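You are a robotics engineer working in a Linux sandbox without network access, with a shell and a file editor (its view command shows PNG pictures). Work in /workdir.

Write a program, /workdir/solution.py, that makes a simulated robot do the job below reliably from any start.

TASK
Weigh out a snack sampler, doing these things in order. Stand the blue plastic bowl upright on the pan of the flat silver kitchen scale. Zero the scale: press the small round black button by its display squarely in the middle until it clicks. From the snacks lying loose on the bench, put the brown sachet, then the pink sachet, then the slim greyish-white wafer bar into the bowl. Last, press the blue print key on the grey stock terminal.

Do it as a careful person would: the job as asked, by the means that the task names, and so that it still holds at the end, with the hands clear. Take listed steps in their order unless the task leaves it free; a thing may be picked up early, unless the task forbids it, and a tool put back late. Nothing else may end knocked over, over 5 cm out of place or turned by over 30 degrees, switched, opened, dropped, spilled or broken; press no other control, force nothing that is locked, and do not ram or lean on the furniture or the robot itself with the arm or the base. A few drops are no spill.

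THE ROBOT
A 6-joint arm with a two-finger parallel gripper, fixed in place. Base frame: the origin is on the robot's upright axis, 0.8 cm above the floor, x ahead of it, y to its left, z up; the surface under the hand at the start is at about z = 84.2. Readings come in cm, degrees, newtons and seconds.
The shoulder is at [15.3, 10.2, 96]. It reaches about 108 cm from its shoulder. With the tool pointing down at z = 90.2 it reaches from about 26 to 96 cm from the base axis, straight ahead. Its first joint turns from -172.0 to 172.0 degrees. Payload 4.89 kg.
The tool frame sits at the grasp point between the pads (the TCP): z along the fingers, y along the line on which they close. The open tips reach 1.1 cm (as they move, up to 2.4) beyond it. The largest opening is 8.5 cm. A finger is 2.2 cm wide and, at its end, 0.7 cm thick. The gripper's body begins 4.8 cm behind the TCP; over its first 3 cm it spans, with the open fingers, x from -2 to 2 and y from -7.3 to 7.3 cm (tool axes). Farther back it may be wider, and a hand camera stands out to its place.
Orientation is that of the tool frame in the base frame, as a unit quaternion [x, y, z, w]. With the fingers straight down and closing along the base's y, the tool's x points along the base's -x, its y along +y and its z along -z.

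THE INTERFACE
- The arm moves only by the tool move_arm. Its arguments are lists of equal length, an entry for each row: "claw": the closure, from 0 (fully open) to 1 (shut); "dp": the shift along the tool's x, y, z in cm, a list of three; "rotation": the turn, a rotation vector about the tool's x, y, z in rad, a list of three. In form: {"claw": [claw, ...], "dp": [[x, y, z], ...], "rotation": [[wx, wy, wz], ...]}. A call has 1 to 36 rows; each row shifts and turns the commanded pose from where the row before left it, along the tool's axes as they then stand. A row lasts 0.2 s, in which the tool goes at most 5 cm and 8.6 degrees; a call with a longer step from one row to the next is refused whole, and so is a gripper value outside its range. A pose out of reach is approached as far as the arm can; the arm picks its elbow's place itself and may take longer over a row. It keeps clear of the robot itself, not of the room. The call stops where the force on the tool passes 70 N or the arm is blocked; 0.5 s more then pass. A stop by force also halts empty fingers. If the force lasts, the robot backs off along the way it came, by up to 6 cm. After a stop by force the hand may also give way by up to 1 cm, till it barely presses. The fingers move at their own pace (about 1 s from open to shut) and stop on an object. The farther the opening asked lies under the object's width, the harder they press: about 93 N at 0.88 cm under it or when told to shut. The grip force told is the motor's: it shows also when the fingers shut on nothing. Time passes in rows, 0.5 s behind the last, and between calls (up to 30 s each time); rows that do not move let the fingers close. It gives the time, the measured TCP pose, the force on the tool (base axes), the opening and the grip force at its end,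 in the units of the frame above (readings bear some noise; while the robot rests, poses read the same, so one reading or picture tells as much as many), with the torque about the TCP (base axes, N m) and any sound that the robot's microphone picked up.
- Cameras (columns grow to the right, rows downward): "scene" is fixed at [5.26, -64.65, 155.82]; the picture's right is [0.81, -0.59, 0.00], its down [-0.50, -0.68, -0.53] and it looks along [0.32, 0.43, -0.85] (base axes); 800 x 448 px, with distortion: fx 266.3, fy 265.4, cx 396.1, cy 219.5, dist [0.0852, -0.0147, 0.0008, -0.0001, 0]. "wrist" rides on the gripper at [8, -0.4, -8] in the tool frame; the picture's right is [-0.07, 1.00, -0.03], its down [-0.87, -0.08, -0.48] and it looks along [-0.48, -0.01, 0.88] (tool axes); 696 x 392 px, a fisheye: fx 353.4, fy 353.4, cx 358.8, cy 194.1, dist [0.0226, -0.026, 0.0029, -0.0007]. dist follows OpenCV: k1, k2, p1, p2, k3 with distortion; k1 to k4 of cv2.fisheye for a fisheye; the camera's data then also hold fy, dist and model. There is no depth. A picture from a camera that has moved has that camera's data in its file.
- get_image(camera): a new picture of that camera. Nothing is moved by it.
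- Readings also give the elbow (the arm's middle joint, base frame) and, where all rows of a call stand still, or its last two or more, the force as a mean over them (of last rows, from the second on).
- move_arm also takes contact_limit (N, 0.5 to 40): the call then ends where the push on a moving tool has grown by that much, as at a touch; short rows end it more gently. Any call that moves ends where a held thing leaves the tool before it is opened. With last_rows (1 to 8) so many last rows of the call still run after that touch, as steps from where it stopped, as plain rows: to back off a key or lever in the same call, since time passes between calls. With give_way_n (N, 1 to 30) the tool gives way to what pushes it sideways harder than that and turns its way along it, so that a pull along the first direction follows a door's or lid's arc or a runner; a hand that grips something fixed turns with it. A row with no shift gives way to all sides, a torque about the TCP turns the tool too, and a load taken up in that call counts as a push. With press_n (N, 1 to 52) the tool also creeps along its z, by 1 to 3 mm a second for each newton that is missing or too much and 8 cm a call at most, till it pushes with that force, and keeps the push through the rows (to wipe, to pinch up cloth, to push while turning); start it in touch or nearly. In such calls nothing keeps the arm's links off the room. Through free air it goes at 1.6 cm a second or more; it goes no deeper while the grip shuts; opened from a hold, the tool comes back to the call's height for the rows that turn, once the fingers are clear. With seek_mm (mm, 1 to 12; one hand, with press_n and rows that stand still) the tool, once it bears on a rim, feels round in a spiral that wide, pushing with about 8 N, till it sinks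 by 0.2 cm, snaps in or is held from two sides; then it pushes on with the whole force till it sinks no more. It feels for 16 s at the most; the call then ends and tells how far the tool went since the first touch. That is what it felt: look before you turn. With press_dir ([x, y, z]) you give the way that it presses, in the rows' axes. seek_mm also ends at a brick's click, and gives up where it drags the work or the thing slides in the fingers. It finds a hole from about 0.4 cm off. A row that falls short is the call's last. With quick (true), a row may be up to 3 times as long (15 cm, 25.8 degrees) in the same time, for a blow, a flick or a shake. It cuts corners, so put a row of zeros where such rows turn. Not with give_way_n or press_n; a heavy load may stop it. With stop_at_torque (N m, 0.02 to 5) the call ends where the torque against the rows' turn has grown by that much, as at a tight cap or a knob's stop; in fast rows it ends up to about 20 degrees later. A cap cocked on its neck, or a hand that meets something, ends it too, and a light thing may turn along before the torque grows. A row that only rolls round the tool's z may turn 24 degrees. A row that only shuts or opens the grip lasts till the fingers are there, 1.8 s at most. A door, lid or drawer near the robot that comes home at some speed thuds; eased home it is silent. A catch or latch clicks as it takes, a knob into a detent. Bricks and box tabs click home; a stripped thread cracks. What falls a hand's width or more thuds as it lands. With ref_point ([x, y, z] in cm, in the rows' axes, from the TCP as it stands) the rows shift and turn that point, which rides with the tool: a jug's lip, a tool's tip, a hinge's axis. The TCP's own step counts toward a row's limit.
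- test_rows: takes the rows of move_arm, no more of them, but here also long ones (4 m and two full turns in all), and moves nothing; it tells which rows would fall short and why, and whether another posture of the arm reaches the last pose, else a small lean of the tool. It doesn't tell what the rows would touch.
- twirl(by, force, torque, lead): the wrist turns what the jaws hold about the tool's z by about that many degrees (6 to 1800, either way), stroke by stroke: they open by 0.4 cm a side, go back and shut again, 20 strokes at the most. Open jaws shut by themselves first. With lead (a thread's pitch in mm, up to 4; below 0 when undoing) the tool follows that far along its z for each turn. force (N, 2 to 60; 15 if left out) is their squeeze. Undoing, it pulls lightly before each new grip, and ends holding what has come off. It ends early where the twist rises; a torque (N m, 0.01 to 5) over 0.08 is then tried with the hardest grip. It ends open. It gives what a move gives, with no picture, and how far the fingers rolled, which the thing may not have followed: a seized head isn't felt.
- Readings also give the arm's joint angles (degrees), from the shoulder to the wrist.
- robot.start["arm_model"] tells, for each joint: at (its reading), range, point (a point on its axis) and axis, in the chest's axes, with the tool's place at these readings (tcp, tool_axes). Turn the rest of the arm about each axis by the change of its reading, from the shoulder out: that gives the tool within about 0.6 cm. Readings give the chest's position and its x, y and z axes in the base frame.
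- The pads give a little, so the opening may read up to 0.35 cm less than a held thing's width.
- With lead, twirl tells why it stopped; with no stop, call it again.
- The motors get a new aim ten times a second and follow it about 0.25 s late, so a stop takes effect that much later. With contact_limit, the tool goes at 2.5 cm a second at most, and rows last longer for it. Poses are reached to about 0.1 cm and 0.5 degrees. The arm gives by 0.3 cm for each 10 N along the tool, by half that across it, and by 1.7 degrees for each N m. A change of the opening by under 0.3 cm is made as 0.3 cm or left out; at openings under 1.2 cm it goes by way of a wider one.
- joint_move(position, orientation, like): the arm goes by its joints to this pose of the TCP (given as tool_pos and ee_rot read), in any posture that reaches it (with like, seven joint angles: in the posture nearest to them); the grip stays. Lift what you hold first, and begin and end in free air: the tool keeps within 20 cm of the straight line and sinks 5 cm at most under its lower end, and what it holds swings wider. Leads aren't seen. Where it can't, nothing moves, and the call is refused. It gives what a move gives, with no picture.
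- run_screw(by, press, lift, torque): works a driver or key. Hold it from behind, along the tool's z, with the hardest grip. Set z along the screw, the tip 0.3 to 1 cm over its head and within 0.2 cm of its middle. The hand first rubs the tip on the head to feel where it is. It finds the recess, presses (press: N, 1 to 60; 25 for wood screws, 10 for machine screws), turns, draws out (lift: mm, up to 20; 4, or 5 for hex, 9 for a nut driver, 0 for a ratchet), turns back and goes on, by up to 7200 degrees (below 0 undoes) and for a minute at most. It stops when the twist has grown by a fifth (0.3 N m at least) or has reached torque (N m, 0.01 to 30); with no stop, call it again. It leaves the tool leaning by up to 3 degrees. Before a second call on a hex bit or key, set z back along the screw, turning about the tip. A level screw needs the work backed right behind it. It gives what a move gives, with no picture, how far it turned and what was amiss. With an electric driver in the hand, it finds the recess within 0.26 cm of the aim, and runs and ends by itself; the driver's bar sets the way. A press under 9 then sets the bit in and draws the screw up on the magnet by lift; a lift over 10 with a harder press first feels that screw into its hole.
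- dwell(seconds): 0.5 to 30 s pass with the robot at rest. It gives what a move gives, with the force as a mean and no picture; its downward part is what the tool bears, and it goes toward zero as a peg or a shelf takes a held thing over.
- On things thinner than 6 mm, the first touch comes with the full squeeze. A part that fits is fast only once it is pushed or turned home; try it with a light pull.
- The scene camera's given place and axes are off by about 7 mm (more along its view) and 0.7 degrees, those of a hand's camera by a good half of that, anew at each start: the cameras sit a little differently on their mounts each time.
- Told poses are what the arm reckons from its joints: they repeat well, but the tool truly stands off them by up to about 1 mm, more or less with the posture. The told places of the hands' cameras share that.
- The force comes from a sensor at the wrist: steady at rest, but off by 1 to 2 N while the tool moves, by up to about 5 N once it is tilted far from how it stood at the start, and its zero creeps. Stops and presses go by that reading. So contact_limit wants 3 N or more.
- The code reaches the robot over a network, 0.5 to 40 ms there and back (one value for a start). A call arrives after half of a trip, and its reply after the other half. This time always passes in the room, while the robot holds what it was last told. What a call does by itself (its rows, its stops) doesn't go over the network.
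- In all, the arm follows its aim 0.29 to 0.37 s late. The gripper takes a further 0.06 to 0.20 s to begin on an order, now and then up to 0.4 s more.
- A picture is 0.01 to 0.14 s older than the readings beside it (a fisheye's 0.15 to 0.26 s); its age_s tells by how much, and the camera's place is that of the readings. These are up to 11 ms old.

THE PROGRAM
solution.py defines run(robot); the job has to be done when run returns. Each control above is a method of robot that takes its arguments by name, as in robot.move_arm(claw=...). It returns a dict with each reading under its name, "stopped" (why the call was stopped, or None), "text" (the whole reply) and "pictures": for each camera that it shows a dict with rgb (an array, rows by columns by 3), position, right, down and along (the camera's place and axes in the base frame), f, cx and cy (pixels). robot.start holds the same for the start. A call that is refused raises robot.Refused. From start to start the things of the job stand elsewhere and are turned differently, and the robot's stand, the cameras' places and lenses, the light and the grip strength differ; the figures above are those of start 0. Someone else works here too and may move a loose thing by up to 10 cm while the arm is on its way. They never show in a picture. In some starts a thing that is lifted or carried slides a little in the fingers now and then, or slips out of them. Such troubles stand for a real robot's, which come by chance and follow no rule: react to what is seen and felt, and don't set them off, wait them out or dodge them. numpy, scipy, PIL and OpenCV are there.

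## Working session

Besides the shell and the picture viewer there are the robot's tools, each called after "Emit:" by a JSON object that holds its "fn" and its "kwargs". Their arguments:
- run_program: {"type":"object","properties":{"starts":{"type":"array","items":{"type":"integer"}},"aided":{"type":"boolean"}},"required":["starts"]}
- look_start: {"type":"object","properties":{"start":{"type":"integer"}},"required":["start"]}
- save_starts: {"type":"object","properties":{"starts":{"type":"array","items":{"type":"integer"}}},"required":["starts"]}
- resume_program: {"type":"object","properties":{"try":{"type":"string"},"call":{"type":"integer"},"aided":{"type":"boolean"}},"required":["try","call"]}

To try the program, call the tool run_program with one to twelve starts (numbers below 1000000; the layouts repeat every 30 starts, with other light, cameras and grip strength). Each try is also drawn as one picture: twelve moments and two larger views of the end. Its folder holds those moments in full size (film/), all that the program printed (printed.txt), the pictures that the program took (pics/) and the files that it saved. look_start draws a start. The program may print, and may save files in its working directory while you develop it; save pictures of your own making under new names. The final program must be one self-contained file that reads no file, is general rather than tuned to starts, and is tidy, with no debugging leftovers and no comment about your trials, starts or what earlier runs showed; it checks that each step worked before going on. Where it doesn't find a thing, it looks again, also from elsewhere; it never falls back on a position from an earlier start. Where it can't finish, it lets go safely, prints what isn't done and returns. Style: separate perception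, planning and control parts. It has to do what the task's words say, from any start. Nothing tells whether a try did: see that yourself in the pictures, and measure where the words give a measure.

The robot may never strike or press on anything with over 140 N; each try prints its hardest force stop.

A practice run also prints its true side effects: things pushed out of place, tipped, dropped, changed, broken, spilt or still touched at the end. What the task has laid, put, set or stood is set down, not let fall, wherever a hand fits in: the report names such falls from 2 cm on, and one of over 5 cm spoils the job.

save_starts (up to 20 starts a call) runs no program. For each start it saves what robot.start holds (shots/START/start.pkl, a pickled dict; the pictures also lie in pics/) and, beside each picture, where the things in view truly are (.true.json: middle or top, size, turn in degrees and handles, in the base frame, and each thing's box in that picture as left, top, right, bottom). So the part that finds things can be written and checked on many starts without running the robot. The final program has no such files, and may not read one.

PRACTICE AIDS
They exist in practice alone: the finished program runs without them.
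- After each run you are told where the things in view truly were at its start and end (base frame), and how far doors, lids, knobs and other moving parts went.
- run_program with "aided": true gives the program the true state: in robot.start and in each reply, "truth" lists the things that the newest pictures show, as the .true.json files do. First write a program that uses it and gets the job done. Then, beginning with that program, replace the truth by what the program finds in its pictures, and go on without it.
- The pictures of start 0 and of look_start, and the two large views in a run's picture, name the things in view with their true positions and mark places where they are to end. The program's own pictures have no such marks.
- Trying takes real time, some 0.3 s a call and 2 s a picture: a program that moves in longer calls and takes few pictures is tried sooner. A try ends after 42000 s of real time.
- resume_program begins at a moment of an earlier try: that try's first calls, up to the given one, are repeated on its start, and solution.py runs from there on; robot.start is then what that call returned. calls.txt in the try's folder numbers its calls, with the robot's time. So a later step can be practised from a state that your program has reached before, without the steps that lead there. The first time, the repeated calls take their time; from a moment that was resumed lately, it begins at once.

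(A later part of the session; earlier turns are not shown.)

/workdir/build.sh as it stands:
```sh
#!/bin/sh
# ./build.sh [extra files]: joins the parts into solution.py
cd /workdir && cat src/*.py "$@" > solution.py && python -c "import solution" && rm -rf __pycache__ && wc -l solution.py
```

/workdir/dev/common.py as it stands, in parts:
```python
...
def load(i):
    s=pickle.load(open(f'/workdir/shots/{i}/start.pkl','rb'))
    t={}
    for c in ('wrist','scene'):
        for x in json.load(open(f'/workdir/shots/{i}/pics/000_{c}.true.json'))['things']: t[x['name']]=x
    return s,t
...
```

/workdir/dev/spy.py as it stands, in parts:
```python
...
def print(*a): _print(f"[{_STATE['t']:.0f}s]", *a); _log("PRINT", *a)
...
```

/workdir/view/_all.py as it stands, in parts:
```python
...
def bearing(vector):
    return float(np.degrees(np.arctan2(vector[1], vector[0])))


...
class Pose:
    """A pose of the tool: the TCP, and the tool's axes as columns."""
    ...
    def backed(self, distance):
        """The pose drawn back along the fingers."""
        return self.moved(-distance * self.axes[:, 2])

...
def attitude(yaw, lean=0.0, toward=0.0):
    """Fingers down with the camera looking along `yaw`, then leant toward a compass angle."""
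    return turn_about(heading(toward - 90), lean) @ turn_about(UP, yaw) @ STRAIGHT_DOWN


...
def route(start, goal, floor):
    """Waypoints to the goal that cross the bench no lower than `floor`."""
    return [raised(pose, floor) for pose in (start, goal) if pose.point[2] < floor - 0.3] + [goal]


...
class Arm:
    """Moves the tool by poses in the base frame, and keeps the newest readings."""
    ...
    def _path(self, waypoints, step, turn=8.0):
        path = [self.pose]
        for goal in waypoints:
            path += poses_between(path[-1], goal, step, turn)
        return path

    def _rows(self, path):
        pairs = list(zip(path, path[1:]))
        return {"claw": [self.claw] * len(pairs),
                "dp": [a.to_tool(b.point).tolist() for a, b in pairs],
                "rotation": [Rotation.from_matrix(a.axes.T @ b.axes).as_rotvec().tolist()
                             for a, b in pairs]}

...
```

```bash
cd /workdir && grep -A8 "reading_width" runs/021_start114/log.txt | cut -c1-180; tail -8 runs/021_start114/log.txt | cut -c1-180; python - <<'E'
import pickle,numpy as np
s=pickle.load(open('/workdir/shots/24/start.pkl','rb'))
print(s['arm_model']); print(s['pictures']['scene']['position'],s['joint angles'] if 'joint angles' in s else s.keys())
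import json,glob
for i in range(30):
    t={x['name']:x for c in ('scene','wrist') for x in json.load(open(f'/workdir/shots/{i}/pics/000_{c}.true.json'))['things']}
    c=t['cocoa biscuit sachet']['centre']; print('%d:%.0f°/%.0f'%(i,np.degrees(np.arctan2(c[1],c[0])),np.hypot(*c[:2])),end=' ')
E
```

```text
 139.2 #21  reading_width 2.880
 142.1 #22  fit_ring (R[ 32.26 -43.21  93.51] r7.60 t0.0, 1.000)
 147.1 #23  scan brown sachet (S3[ -0.38 -54.83  86.63] a90 s0.69 z1.00, S3[ -0.73 -60.43  86.63] a270 s0.31 z1.00)
 147.1 #23  refine S3[ -0.47 -54.9   86.63] a88 s0.69 z1.01
 147.1 #23  short row 3 (row 3: the arm would meet the robot's body; short by 3.1 cm and 0.0 degrees; no clear posture reaches the last po
 147.1 #23  short row 3 (row 3: the arm would meet the robot's body; short by 4.5 cm and 0.0 degrees; no clear posture reaches the last po
 147.1 #23  short row 3 (row 3: the arm would meet the robot's body; short by 1.9 cm and 0.0 degrees; no clear posture reaches the last po
 147.1 #23  short row 2, 3 (row 2: the arm would meet the robot's body; short by 0.7 cm and 0.0 degrees; no clear posture reaches the last
 147.1 #23  short row 3 (row 3: the arm would meet the robot's body; short by 0.8 cm and 0.0 degrees; no clear posture reaches the last po
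 166.5 #28  short row 2, 3 (row 2: the arm would meet the robot's body; short by 7.3 cm and 4.0 degrees; no clear posture reaches the last
 166.5 #28  short row 2, 3 (row 2: the arm would meet the robot's body; short by 8.7 cm and 6.0 degrees; no clear posture reaches the last
 166.5 #28  short row 2, 3 (row 2: the arm would meet the robot's body; short by 5.4 cm and 3.0 degrees; no clear posture reaches the last
 166.5 #28  short row 2, 3 (row 2: the arm would meet the robot's body; short by 10.4 cm and 7.0 degrees; no clear posture reaches the las
 166.5 #28  short row 2, 3 (row 2: the arm would meet the robot's body; short by 3.7 cm and 2.0 degrees; no clear posture reaches the last
 166.5 #28  PRINT Setback while trying to put the brown sachet into the bowl: the place is out of reach
 169.4 #28  PRINT Not done: put the brown sachet into the bowl; put the pink sachet into the bowl; put the wafer bar into the bowl; press the print key
 169.4 #28  cpu 9.1
{'at': [-42.11, -11.05, 0.0, 86.01, 74.98, 89.95, -42.13], 'range': [[-170.0, 170.0], [-95.0, 112.0], [0.0, 0.0], [2.0, 164.0], [-66.0, 273.0], [-170.0, 170.0], [-175.0, 175.0]], 'point': [[6.0, 0.0, 0.0], [15.25, 10.24, 0.0], [15.25, 10.24, 0.0], [0.43, 5.98, 41.71], [28.51, -19.4, 51.89], [37.03, -9.98, 51.89], [44.46, -16.68, 41.89]], 'axis': [[0.0, 0.0, 1.0], [0.6705, 0.7419, 0.0], [0.0, 0.0, 0.0], [0.6705, 0.7419, 0.0], [-0.6705, -0.7419, 0.0], [-0.7419, 0.6705, -0.0004], [0.0009, 0.0004, -1.0]], 'slides': [False, False, False, False, False, False, False], 'tcp': [44.47, -16.68, 27.68], 'tool_axes': [[-1.0, -0.0005, -0.0009], [-0.0005, 1.0, 0.0004], [0.0009, 0.0004, -1.0]]}
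[ 39.92  64.27 141.77] [-42.1, -11.0, 0.0, 86.0, 75.0, 90.0, -42.1]
0:-77°/71 1:-80°/65 2:-80°/52 3:-82°/57 4:-82°/60 5:-72°/52 6:-78°/61 7:-76°/66 8:-89°/53 9:-81°/65 10:-81°/58 11:-78°/45 12:-76°/48 13:-77°/70 14:-77°/61 15:-84°/58 16:-75°/55 17:-67°/62 18:-69°/55 19:-89°/69 20:-72°/57 21:-87°/67 22:-74°/50 23:-86°/52 24:-91°/55 25:-62°/51 26:-81°/57 27:-74°/53 28:-79°/56 29:-47°/52 
```

View /workdir/runs/021_start114/film.png

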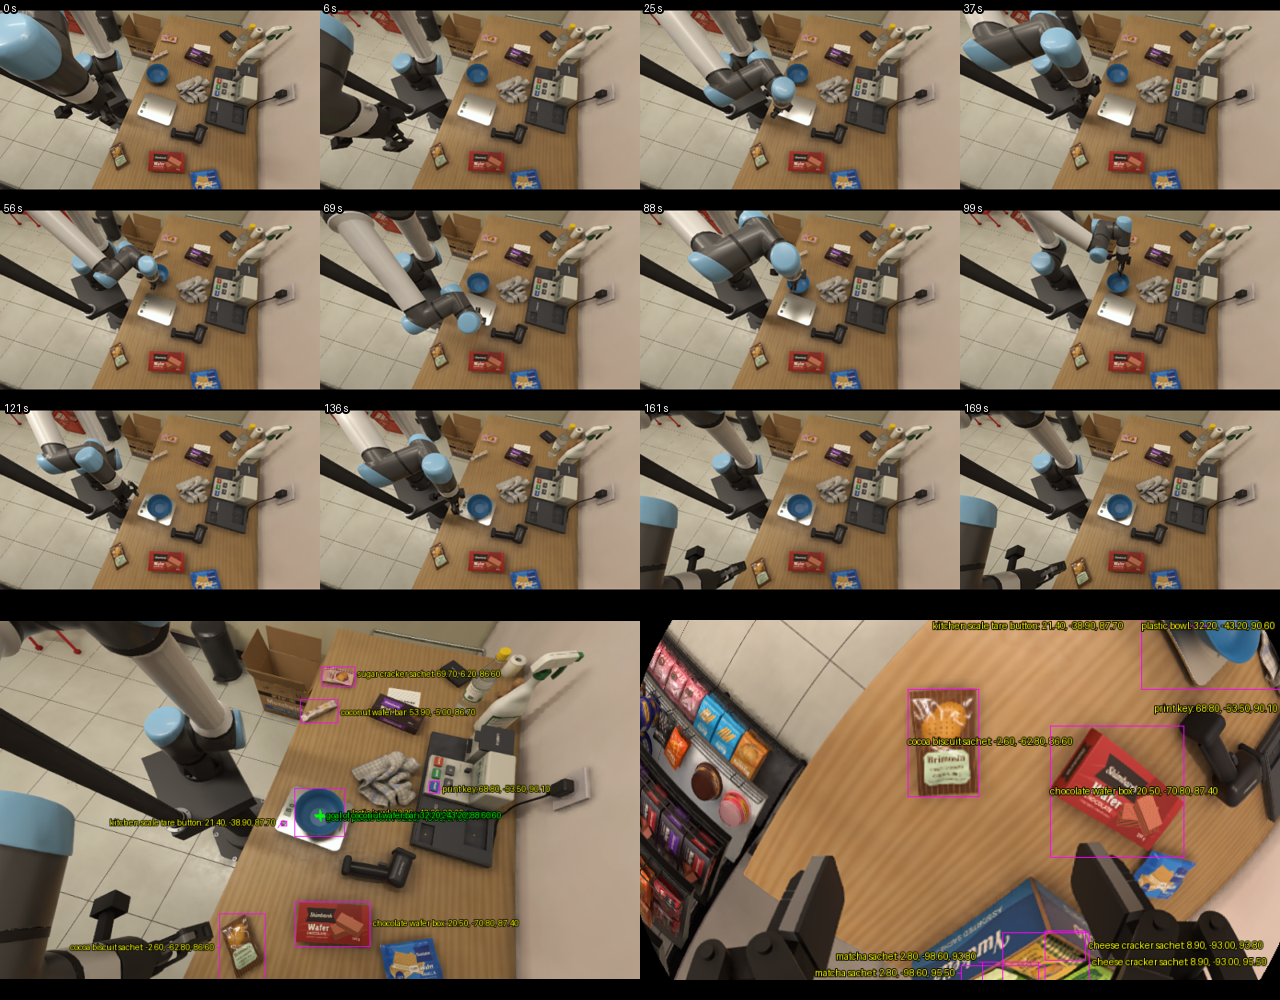

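```bash
cd /workdir && grep -n "get_image" runs/021_start114/calls.txt | tail -5; cat > dev/e10.py <<'E'
def run(robot):
    np.set_printoptions(precision=1,suppress=True)
    arm=Arm(robot); spot=np.array([-2.6,-62.8,85.8]); out=bearing(spot)
    print(robot.get_image(camera='scene')['pictures']['scene']['position'], robot.start['joint angles'])
    first=True
    for yaw in (-91,89):
      for lean in (0,8,15,22,30,40):
        row=[]
        for tw in range(0,360,45):
            pose=Pose(spot,attitude(yaw,lean,out+tw)).backed(1.1)
            r=robot.test_rows(**arm._rows(arm._path(route(arm.pose,pose,92),12,25)))
            s=r.get('would fall short')
            if first: print(r['text'][:900]); first=False
            row.append('ok' if not s else str(s).split('short by ')[-1][:4]+('' if 'no clear' in str(s) else '*'))
            if not lean: break
        print(yaw,lean,row)
E
./build.sh dev/e10.py
```

```text
127:127 150.7 s get_image
132:132 154.6 s get_image
152:152 158.7 s get_image
172:172 162.6 s get_image
192:192 166.6 s get_image
1346 solution.py
```

Emit:
{"fn": "resume_program", "kwargs": {"try": "021_start114", "call": 208}}

```text
start 114: the program ran to its end; ended at 172 s after 83 calls; force stops 0; side effects: none; picture: runs/022_start114/film.png
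truly, at the start (base frame, cm): plastic bowl middle [43.1, -21.2, 88.8], turned 149.0 degrees; kitchen scale pan top [32.2, -43.5, 87.6], turned -141.0 degrees; kitchen scale tare button middle [21.4, -38.9, 87.7], slid to -0.0 (shut 0.0, open 0.2); cocoa biscuit sachet middle [-0.5, -55.0, 86.6], turned -1.0 degrees; sugar cracker sachet middle [69.7, 6.2, 86.6], turned -134.0 degrees; coconut wafer bar middle [53.9, -5.0, 86.7], turned -90.0 degrees; print key middle [68.8, -53.5, 90.1], slid to -0.0 (shut 0.0, open 0.3); kitchen scale middle [31.1, -42.1, 86.7], turned -141.0 degrees; chocolate wafer box middle [20.5, -70.8, 87.4], turned -123.0 degrees
truly, at the end (base frame, cm): plastic bowl middle [32.2, -43.2, 90.6], turned 144.0 degrees; kitchen scale pan top [32.2, -43.5, 87.6], turned -141.0 degrees; kitchen scale tare button middle [21.4, -38.9, 87.7], slid to -0.0 (shut 0.0, open 0.2); cocoa biscuit sachet middle [-2.6, -62.8, 86.6], turned -1.0 degrees; sugar cracker sachet middle [69.7, 6.2, 86.6], turned -134.0 degrees; coconut wafer bar middle [53.9, -5.0, 86.7], turned -90.0 degrees; print key middle [68.8, -53.5, 90.1], slid to -0.0 (shut 0.0, open 0.3); chocolate wafer box middle [20.5, -70.8, 87.4], turned -123.0 degrees; cheese cracker sachet middle [8.9, -93.0, 95.5], turned -139.0 degrees; cheese cracker sachet middle [8.9, -93.0, 93.8], turned -136.0 degrees; matcha sachet middle [2.8, -98.6, 95.5], turned -137.0 degrees; matcha sachet middle [2.8, -98.6, 93.8], turned -136.0 degrees
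truly, parts that move: kitchen scale tare button slides from 0 (shut) to 2 (open) mm: -0 at the start, -0 to 2 on the way, -0 at the end; print key slides from 0 (shut) to 3 (open) mm: -0 at the start, -0 to -0 on the way, -0 at the end; scanner trigger slides from 0 (shut) to 4 (open) mm: -0 at the start, -0 to -0 on the way, -0 at the end; save key slides from 0 (shut) to 3 (open) mm: -0 at the start, -0 to -0 on the way, -0 at the end; clear key slides from 0 (shut) to 3 (open) mm: -0 at the start, -0 to -0 on the way, -0 at the end; plus key slides from 0 (shut) to 3 (open) mm: -0 at the start, -0 to -0 on the way, -0 at the end; top bench drawer slides from 0 (shut) to 495 (open) mm: 0 at the start, 0 to 0 on the way, 0 at the end; minus key slides from 0 (shut) to 3 (open) mm: -0 at the start, -0 to -0 on the way, -0 at the end
[ 22.1 -64.8 157.4] [-111.2, 12.2, 0.0, 77.4, 89.6, 89.6, -18.7]
would fall short: row 1, 2, 3 (row 1: the arm would meet the robot's body; short by 3.7 cm and 0.0 degrees; another posture of the arm reaches the last pose)
-91 0 ['3.7 *']
-91 8 ['10.8', '3.5 ', '5.9 ', '6.7 *', '6.1 *', '3.4 *', 'ok', '7.3 *']
-91 15 ['7.0 ', '2.7 ', '7.0 ', '7.9 *', '7.3 *', 'ok', 'ok', 'ok']
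-91 22 ['4.4 ', '2.0 ', '7.6 ', '8.7 *', '8.3 *', 'ok', 'ok', 'ok']
-91 30 ['3.2 ', '4.3 ', '8.2 ', '9.2 *', '8.7 *', 'ok', 'ok', 'ok']
-91 40 ['6.7 ', '6.1 ', '8.7 ', '9.6 *', '9.2 *', 'ok', 'ok', 'ok']
89 0 ['1.0 *']
89 8 ['2.6 *', '0.7 ', '0.4 ', '1.2 *', '0.6 *', '0.5 *', 'ok', '1.9 *']
89 15 ['1.7 *', '2.9 *', '1.5 ', '2.4 *', '1.8 *', 'ok', 'ok', 'ok']
89 22 ['2.0 *', '0.9 *', '1.6 ', '2.5 *', '2.0 *', 'ok', 'ok', 'ok']
89 30 ['0.7 ', '0.7 ', '2.1 *', '0.6 *', '2.6 *', 'ok', 'ok', 'ok']
89 40 ['2.1 ', '2.4 ', '2.6 *', '1.0 *', '0.6 *', '0.4 ', 'ok', 'ok']
```

```bash
cd /workdir && ls && cat build.sh && wc -l src/*.py && cat src/a_head.py src/b_view.py
```

```text
build.sh
dev
pics
runs
shots
solution.py
src
start0
view
#!/bin/sh
# ./build.sh [extra files]: joins the parts into solution.py
cd /workdir && cat src/*.py "$@" > solution.py && python -c "import solution" && rm -rf __pycache__ && wc -l solution.py
   72 src/a_head.py
  117 src/b_view.py
  209 src/c_match.py
  122 src/d_measure.py
  105 src/e_checks.py
  184 src/f_plan.py
  102 src/g_control.py
  419 src/h_job.py
 1330 total
"""Weigh out a snack sampler: bowl on the scale, tare, three snacks into the bowl, print.

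The file has four parts: perception (pictures to places), planning (places to tool
poses), control (tool poses to calls of the robot) and the job, which runs the steps
and checks each of them. Lengths are in cm, angles in degrees, forces in newtons.
"""
from collections import Counter
from contextlib import suppress
from dataclasses import dataclass, replace
from functools import partial
from itertools import product

import cv2
import numpy as np
from scipy.ndimage import gaussian_filter1d
from scipy.optimize import least_squares
from scipy.spatial.transform import Rotation

UP = np.array([0.0, 0.0, 1.0])
FULL_OPENING = 8.5


def wrap(angle, period=360.0):
    return (angle + period / 2) % period - period / 2


def heading(angle):
    """The level unit vector at this angle from the base's x."""
    return np.array([np.cos(np.radians(angle)), np.sin(np.radians(angle)), 0.0])


def bearing(vector):
    return float(np.degrees(np.arctan2(vector[1], vector[0])))


def level_distance(a, b=(0.0, 0.0)):
    return float(np.hypot(a[0] - b[0], a[1] - b[1]))


def at_height(point, z):
    return np.array([point[0], point[1], z], float)


def turn_about(axis, angle):
    return Rotation.from_rotvec(np.radians(angle) * np.asarray(axis, float)).as_matrix()


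def tip_reach(opening):
    """How far the fingertips stand beyond the TCP: they swing forward as they shut."""
    return float(np.sqrt(5.715 ** 2 - (opening / 2 - 0.49) ** 2) - 3.27)


@dataclass(frozen=True)
class Pose:
    """A pose of the tool: the TCP, and the tool's axes as columns."""
    point: np.ndarray
    axes: np.ndarray

    def moved(self, shift):
        return Pose(self.point + shift, self.axes)

    def backed(self, distance):
        """The pose drawn back along the fingers."""
        return self.moved(-distance * self.axes[:, 2])

    def to_base(self, local):
        return self.point + np.asarray(local, float) @ self.axes.T

    def to_tool(self, point):
        return (np.asarray(point, float) - self.point) @ self.axes


# ======================================================================================
# Perception
# ======================================================================================

def shrunk(mask, cells):
    return cv2.erode(mask.astype(np.uint8), np.ones((2 * cells + 1,) * 2)) > 0


class Mount:
    """How far a camera truly sits from where it is told to be, in its own axes."""

    def __init__(self, shift=(0.0, 0.0, 0.0), turn=(0.0, 0.0, 0.0)):
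        self.shift, self.turn = np.array(shift), np.array(turn)


class View:
    """A picture with its camera's geometry; from the wrist, also the tool's pose."""

    def __init__(self, picture, mount, tool=None, opening=FULL_OPENING):
        self.mount, self.tool = mount, tool
        self.told_origin = np.array(picture["position"], float)
        self.told_axes = np.array([picture[k] for k in ("right", "down", "along")], float)
        self.focal = np.array([picture["f"], picture.get("fy", picture["f"])])
        self.middle = np.array([picture["cx"], picture["cy"]])
        self.fisheye = picture.get("model") == "fisheye"
        self.dist = np.append(np.asarray(picture.get("dist", ()), float), np.zeros(5))[:5]
        self.free = self._free_pixels(picture["rgb"].shape[:2], opening)
        self.tone = self._tones(picture["rgb"])

    def frame(self, mount=None):
        """The camera's true place, and its axes as rows."""
        mount = mount or self.mount
        return (self.told_origin + mount.shift @ self.told_axes,
                Rotation.from_rotvec(mount.turn).as_matrix() @ self.told_axes)

    def pixels(self, points, mount=None):
        """Where points show; far outside the picture for those that the lens can't see."""
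        origin, axes = self.frame(mount)
        local = (np.asarray(points, float) - origin) @ axes.T
        depth = np.maximum(local[..., 2], 1e-3)
        x, y = local[..., 0] / depth, local[..., 1] / depth
        radius = np.maximum(np.hypot(x, y), 1e-9)
        if self.fisheye:
            angle = np.arctan(radius)
            gain = angle * np.polyval([*self.dist[3::-1], 1.0], angle ** 2) / radius
            u, v = x * gain, y * gain
        else:
            k1, k2, p1, p2, k3 = self.dist
            gain = np.polyval([k3, k2, k1, 1.0], np.minimum(radius, 1.8) ** 2)
            u = x * gain + 2 * p1 * x * y + p2 * (radius ** 2 + 2 * x * x)
            v = y * gain + 2 * p2 * x * y + p1 * (radius ** 2 + 2 * y * y)
        found = np.stack([u, v], -1) * self.focal + self.middle
        return np.where(radius[..., None] < 8.0, found, -1e4)

    def slide_to(self, point, z):
        """The point at height z on the line of sight through this one."""
        origin = self.frame()[0]
        return origin + (point - origin) * (z - origin[2]) / (point[2] - origin[2])

    def sample(self, points):
        """The tones at a two-dimensional array of points, and which of them are in sight."""
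        where = self.pixels(points).astype(np.float32)
        seen = cv2.remap(self.free, where, None, cv2.INTER_NEAREST) > 0
        tones = cv2.remap(self.tone, where, None, cv2.INTER_LINEAR,
                          borderMode=cv2.BORDER_REPLICATE)
        return tones * seen[..., None], seen

    def _free_pixels(self, shape, opening):
        """The pixels that neither the fingers nor the rim of the lens hide."""
        if self.tool is None:
            return np.ones(shape, np.uint8)
        free = np.zeros(shape, np.uint8)
        cv2.circle(free, tuple(int(v) for v in self.middle), int(0.95 * self.focal[0]), 1, -1)
        gap, tip = opening / 2, tip_reach(opening)
        for side in (-1, 1):
            pad = ((-1.5, 1.5), (gap - 0.4, gap + 1.7), (tip - 4.0, tip + 0.4))
            links = ((-2.3, 2.3), (gap - 2.0, gap + 4.2), (tip - 7.0, tip - 3.2))
            for xs, ys, zs in (pad, links):
                corners = [(x, side * y, z) for x in xs for y in ys for z in zs]
                outline = self.pixels(self.tool.to_base(corners)).astype(np.int32)
                cv2.fillConvexPoly(free, cv2.convexHull(outline), 0)
        return free

    def _tones(self, rgb):
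        """Log brightness, red over green and green over blue, against the bench's wood.

        Measured so, a thing's colour hardly depends on the light or on the camera."""
        red, green, blue = np.moveaxis(np.log(np.asarray(rgb, np.float32) + 10.0), -1, 0)
        tones = np.stack([(red + green + blue) / 3, red - green, green - blue], -1)
        warm = tones[(self.free > 0) & (tones[..., 0] > 3.9) & (tones[..., 1] > 0.05)
                     & (tones[..., 1] < 0.6) & (tones[..., 2] > 0.18)]
        if len(warm) < 1000:
            return tones - np.float32([np.median(tones[..., 0]), 0.27, 0.35])
        wood = np.median(warm, 0)
        for _ in range(3):
            apart = np.linalg.norm(warm[:, 1:] - wood[1:], axis=1)
            wood = np.median(warm[apart <= np.median(apart)], 0)
        return tones - wood


class Chart:
    """A view redrawn on a level plane, with columns along `angle` and rows across it."""

    def __init__(self, view, centre, half_size, cell, angle=0.0):
        self.centre, self.cell, self.angle = np.asarray(centre, float), cell, angle
        self.half = np.round(np.broadcast_to(half_size, 2) / cell).astype(int)
        self.along, self.across = np.meshgrid(*(np.arange(-n, n + 1) * cell for n in self.half))
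        self.tone, self.seen = view.sample(self.point(self.along, self.across))

    def point(self, along, across):
        return (self.centre + np.multiply.outer(along, heading(self.angle))
                + np.multiply.outer(across, heading(self.angle + 90)))

    def cell_point(self, column, row):
        return self.point((column - self.half[0]) * self.cell, (row - self.half[1]) * self.cell)
```

```bash
cd /workdir && cat src/f_plan.py src/g_control.py
```

```text
# ======================================================================================
# Planning
# ======================================================================================

STRAIGHT_DOWN = np.diag([-1.0, 1.0, -1.0])
WRIST_MIDDLE = -20.0        # the yaw, from straight outward, with the last joint at mid-range
EASY_REACH = 88.0           # beyond this the arm has to draw in as it rises
BOWL_WALL_LEAN = 18.5


@dataclass(frozen=True)
class Snack:
    """A snack and how it is handled."""
    design: Design
    label: Patch            # on its back
    squeeze: float          # the opening that holds it, as a share of its width
    tip_height: float       # of the fingertips over the pan when it rests in the bowl
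    turn: float             # how it is laid in the bowl, from straight outward

    @property
    def name(self):
        return self.design.name

    @property
    def looks(self):
        """Face up or face down on the bench, or face up on a low thing or the bowl's rim."""
        front = self.design
        return (front, replace(front, patches=(front.body, self.label), trust=0.76),
                *(replace(front, height=height, margin=0.0, on_wood=False, trust=0.95)
                  for height in (3.2, 6.5)))

    @property
    def width(self):
        return self.design.body.size[1]

    @property
    def wide_opening(self):
        return min(self.width + 2.0, FULL_OPENING)

    def holding_opening(self, earlier_grips):
        """A wrapper stays narrower where it has been gripped, so later grips go closer."""
        return (self.squeeze - 0.08 * min(earlier_grips, 3)) * self.width


SNACKS = (Snack(BROWN_SACHET, SACHET_LABEL, squeeze=0.65, tip_height=1.3, turn=45.0),
          Snack(PINK_SACHET, SACHET_LABEL, squeeze=0.62, tip_height=2.5, turn=45.0),
          Snack(WAFER_BAR, BAR_LABEL, squeeze=0.56, tip_height=4.3, turn=-45.0))


def attitude(yaw, lean=0.0, toward=0.0):
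    """Fingers down with the camera looking along `yaw`, then leant toward a compass angle."""
    return turn_about(heading(toward - 90), lean) @ turn_about(UP, yaw) @ STRAIGHT_DOWN


def lean_of(direction):
    """The shortest turn that takes the upright to this direction."""
    axis = np.cross(UP, direction)
    return Rotation.from_rotvec(axis / np.sinc(np.arcsin(np.linalg.norm(axis)) / np.pi))


def coordinates(pose):
    """A pose as its point, its lean, and its yaw counted within the last joint's range."""
    lean = lean_of(-pose.axes[:, 2])
    middle = bearing(pose.point) + WRIST_MIDDLE
    yaw = middle + wrap(bearing(lean.inv().apply(-pose.axes[:, 0])) - middle)
    return np.concatenate([pose.point, np.degrees(lean.as_rotvec()), [yaw]])


def poses_between(start, goal, step, turn):
    """Poses from after the start up to the goal, at most `step` and `turn` apart."""
    first = coordinates(start)
    change = coordinates(goal) - first
    count = 1 + int(max(np.linalg.norm(change[:3]) / step,
                        (np.linalg.norm(change[3:6]) + abs(change[6])) / turn))
    return [Pose(c[:3], Rotation.from_rotvec(np.radians(c[3:6])).as_matrix() @ attitude(c[6]))
            for c in first + np.outer(np.arange(1, count + 1) / count, change)]


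def raised(pose, z):
    """The pose lifted to height z at least, and drawn in where the arm is stretched."""
    rise = max(z - pose.point[2], 0.0)
    inward = np.clip(level_distance(pose.point) - EASY_REACH, 0.0, 0.4 * rise)
    return pose.moved(rise * UP - inward * heading(bearing(pose.point)))


def route(start, goal, floor):
    """Waypoints to the goal that cross the bench no lower than `floor`."""
    return [raised(pose, floor) for pose in (start, goal) if pose.point[2] < floor - 0.3] + [goal]


def overview_poses(spot):
    """Poses from which the wrist camera sees the bench round a spot, best first."""
    outward = bearing(spot)
    least = np.clip(1.5 * (level_distance(spot) - 78.0), 0.0, 25.0)
    poses = [Pose(spot, attitude(outward, least + more, outward)) for more in (0, 10, 20)]
    return [Pose(pose.to_base((3.5, 0.0, -27.0)), pose.axes) for pose in poses]


def display_pose(button, yaw):
    """A slanting look at the button and the display, which keeps the glare off them."""
    return Pose(button, attitude(yaw, 20.0, yaw)).backed(12.0)


def calibration_poses(button):
    """Looks at the button from many sides and distances."""
    outward = bearing(button)
    return [Pose(button, attitude(outward + yaw, lean, outward + toward)).backed(distance)
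            for yaw, lean, toward, distance in ((45, 20, -45, 12), (90, 0, 0, 10), (0, 15, 180, 10),
                                                (-90, 0, 0, 10), (-45, 20, 45, 12), (0, 0, 0, 20))]


def rim_grasp(rim, yaw, side):
    """The pose with the bowl's wall between the fingers, on the left (90) or right (-90)."""
    point = rim.centre + (rim.radius - 0.3) * rim.outward(yaw + side) - 0.2 * rim.normal
    axes = attitude(yaw, BOWL_WALL_LEAN, yaw + side + 180)
    return Pose(point, lean_of(rim.normal).as_matrix() @ axes)


def strip(start, end, width):
    """A grid of points on the level strip between two points."""
    across = heading(bearing(end - start) + 90)
    return np.linspace(start, end, 30)[:, None] + np.outer(np.linspace(-0.5, 0.5, 15) * width, across)


def bowl_sides(view, rim, yaw, bench):
    """The two sides on which the bowl can be taken, the freer one first."""
    def crowding(side):
        centre, outward = at_height(rim.centre, bench), heading(yaw + side)
        return clutter(view, strip(centre + (rim.radius + 2) * outward,
                                   centre + (rim.radius + 5) * outward, 5.0))

    return sorted((90, -90), key=crowding)


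def way_is_clear(view, rim, scale, bench):
    """Whether only bare bench lies between the bowl and the scale."""
    start, end = at_height(rim.centre, bench), at_height(scale.pan, bench)
    points = strip(start, end, 1.6 * rim.radius)
    local = (points - scale.spot(np.zeros(2))) @ turn_about(UP, scale.angle)
    between = ((SCALE.body.cover(local[..., 0], local[..., 1], 0.1, 2.5) < 0.5)
               & (np.linalg.norm(points - view.slide_to(rim.centre, bench), axis=-1) > rim.radius + 3))
    return np.mean(between & ~bare_wood(view, points)[0]) < 0.02


def hand_meets_bowl(pose, opening, rim):
    """Whether the finger links or the camera would come against the bowl."""
    span = opening / 2 + 3.5
    parts = pose.to_base([(0, -span, -5.0), (0, span, -5.0), (8.0, 0, -6.0)])
    return any(level_distance(part, rim.centre) < rim.radius + room
               for part, room in zip(parts, (1.0, 1.0, 3.5)))


def snack_grasps(snack, sighting, rim):
    """Poses with the open fingertips on the ground at both sides of the snack, best first."""
    outward, gap = bearing(sighting.point), snack.wide_opening / 2
    options = []
    for yaw, offset, lean in product((sighting.angle, sighting.angle + 180),
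                                     (0.0, -1.0, 1.0, -2.0, 2.0), (0.0, 8.0, 15.0)):
        twist = abs(wrap(yaw - outward - WRIST_MIDDLE / 2))
        spot, along = sighting.spot(offset) - snack.design.height * UP, 1.4 * heading(yaw)
        axes = attitude(yaw, lean, outward + wrap(yaw - outward, 180))
        pose = Pose(spot, axes).backed(tip_reach(2 * gap) + 1.1 * np.tan(np.radians(lean)))
        tips = [spot + (gap + 0.7) * heading(yaw + side) for side in (90, -90)]
        crowding = sum(clutter(sighting.view, strip(tip - along, tip + along, 0.8)) for tip in tips)
        cost = (twist / 60 + 0.6 * abs(offset) + 0.3 * lean + 4 * crowding
                + 10 * hand_meets_bowl(pose, 2 * gap, rim))
        if twist < 150:
            options.append((cost, pose))
    return [pose for _, pose in sorted(options, key=lambda option: option[0])]


def laying_pose(snack, opening, offset, scale, rim):
    """The pose that rests a snack, held `offset` along the tool's x, in the bowl's middle."""
    height = scale.pan[2] + snack.tip_height + tip_reach(opening)
    axes = attitude(bearing(rim.centre) + snack.turn)
    return Pose(at_height(rim.centre, height) - offset * axes[:, 0], axes)


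def pressing_poses(spot, yaw):
    """Poses with the shut fingertips on a key, the upright one first."""
    return [Pose(spot, attitude(yaw, lean, bearing(spot))).backed(tip_reach(0.0))
            for lean in (0.0, 8.0, 16.0)]


# ======================================================================================
# Control
# ======================================================================================

ROWS_PER_CALL = 36
TOUCH_FORCE = 3.5
PRESS_FORCES = (5, 10, 18, 28, 40, 52)


class Setback(Exception):
    """A step didn't go as planned."""


class Arm:
    """Moves the tool by poses in the base frame, and keeps the newest readings."""

    def __init__(self, robot):
        self.robot, self.mount = robot, Mount()
        self._note(robot.start)
        self.claw = float(np.clip(1 - self.opening / FULL_OPENING, 0, 1))

    def _note(self, reply):
        self.pose = Pose(np.array(reply["tool_pos"], float),
                         Rotation.from_quat(reply["ee_rot"]).as_matrix())
        self.opening = reply["grip_width"]
        return reply

    def _path(self, waypoints, step, turn=8.0):
        path = [self.pose]
        for goal in waypoints:
            path += poses_between(path[-1], goal, step, turn)
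        return path

    def _rows(self, path):
        pairs = list(zip(path, path[1:]))
        return {"claw": [self.claw] * len(pairs),
                "dp": [a.to_tool(b.point).tolist() for a, b in pairs],
                "rotation": [Rotation.from_matrix(a.axes.T @ b.axes).as_rotvec().tolist()
                             for a, b in pairs]}

    def _follow(self, path, **options):
        for first in range(0, len(path) - 1, ROWS_PER_CALL):
            rows = self._rows(path[first:first + ROWS_PER_CALL + 1])
            reply = self._note(self.robot.move_arm(**rows, **options))
            if reply["stopped"]:
                break
        return reply

    def first_reachable(self, poses, floor):
        """The first of the poses that the arm can get to by a route over `floor`."""
        for pose in poses:
            path = self._path(route(self.pose, pose, floor), step=12.0, turn=25.0)
            if not self.robot.test_rows(**self._rows(path)).get("would fall short"):
                return pose
        raise Setback("the place is out of reach")

    def move(self, *waypoints, step=4.5):
        """Go through the waypoints, `step` cm in a row."""
        stopped = self._follow(self._path(waypoints, step))["stopped"]
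        if stopped or np.linalg.norm(self.pose.point - waypoints[-1].point) > 1.5:
            raise Setback(stopped or "the arm fell short")

    def travel(self, goal, floor, step=4.5):
        self.move(*route(self.pose, goal, floor), step=step)

    def feel(self, goal, step=0.2):
        """Creep toward the goal; tells whether a touch ended the move."""
        return bool(self._follow(self._path([goal], step), contact_limit=TOUCH_FORCE)["stopped"])

    def push_till_click(self):
        """Push along the fingers, harder and harder; tells whether a click was heard."""
        return any("click" in str(self._follow([self.pose] * 6, press_n=force).get("heard"))
                   for force in PRESS_FORCES)

    def grip(self, opening):
        self.claw = float(np.clip(1 - opening / FULL_OPENING, 0, 1))
        if abs(self.opening - opening) > 0.15:
            self._follow([self.pose] * 2)

    def pinch(self, opening):
        """Shut the fingers with their tips held level, so that they get under a low thing."""
        widths = np.linspace(self.opening, opening, 2 + int((self.opening - opening) / 0.35))
        rows = self._rows([self.pose.backed(tip_reach(w) - tip_reach(widths[0])) for w in widths])
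        rows["claw"] = np.clip(1 - widths[1:] / FULL_OPENING, 0, 1).tolist()
        self.claw = rows["claw"][-1]
        self._note(self.robot.move_arm(**rows))

    def holds(self):
        """Whether the fingers bear on something other than each other, however softly."""
        forces = [self._note(self.robot.dwell(seconds=0.5))["gripper_force"] for _ in range(5)]
        return self.opening > 0.12 and np.mean(forces) > 0.2

    def look(self):
        """A view from the wrist, taken once the arm is at rest."""
        self._note(self.robot.dwell(seconds=0.5))
        picture = self.robot.get_image(camera="wrist")["pictures"]["wrist"]
        return View(picture, self.mount, self.pose, self.opening)

    def look_from_room(self):
        return View(self.robot.get_image(camera="scene")["pictures"]["scene"], Mount())
```

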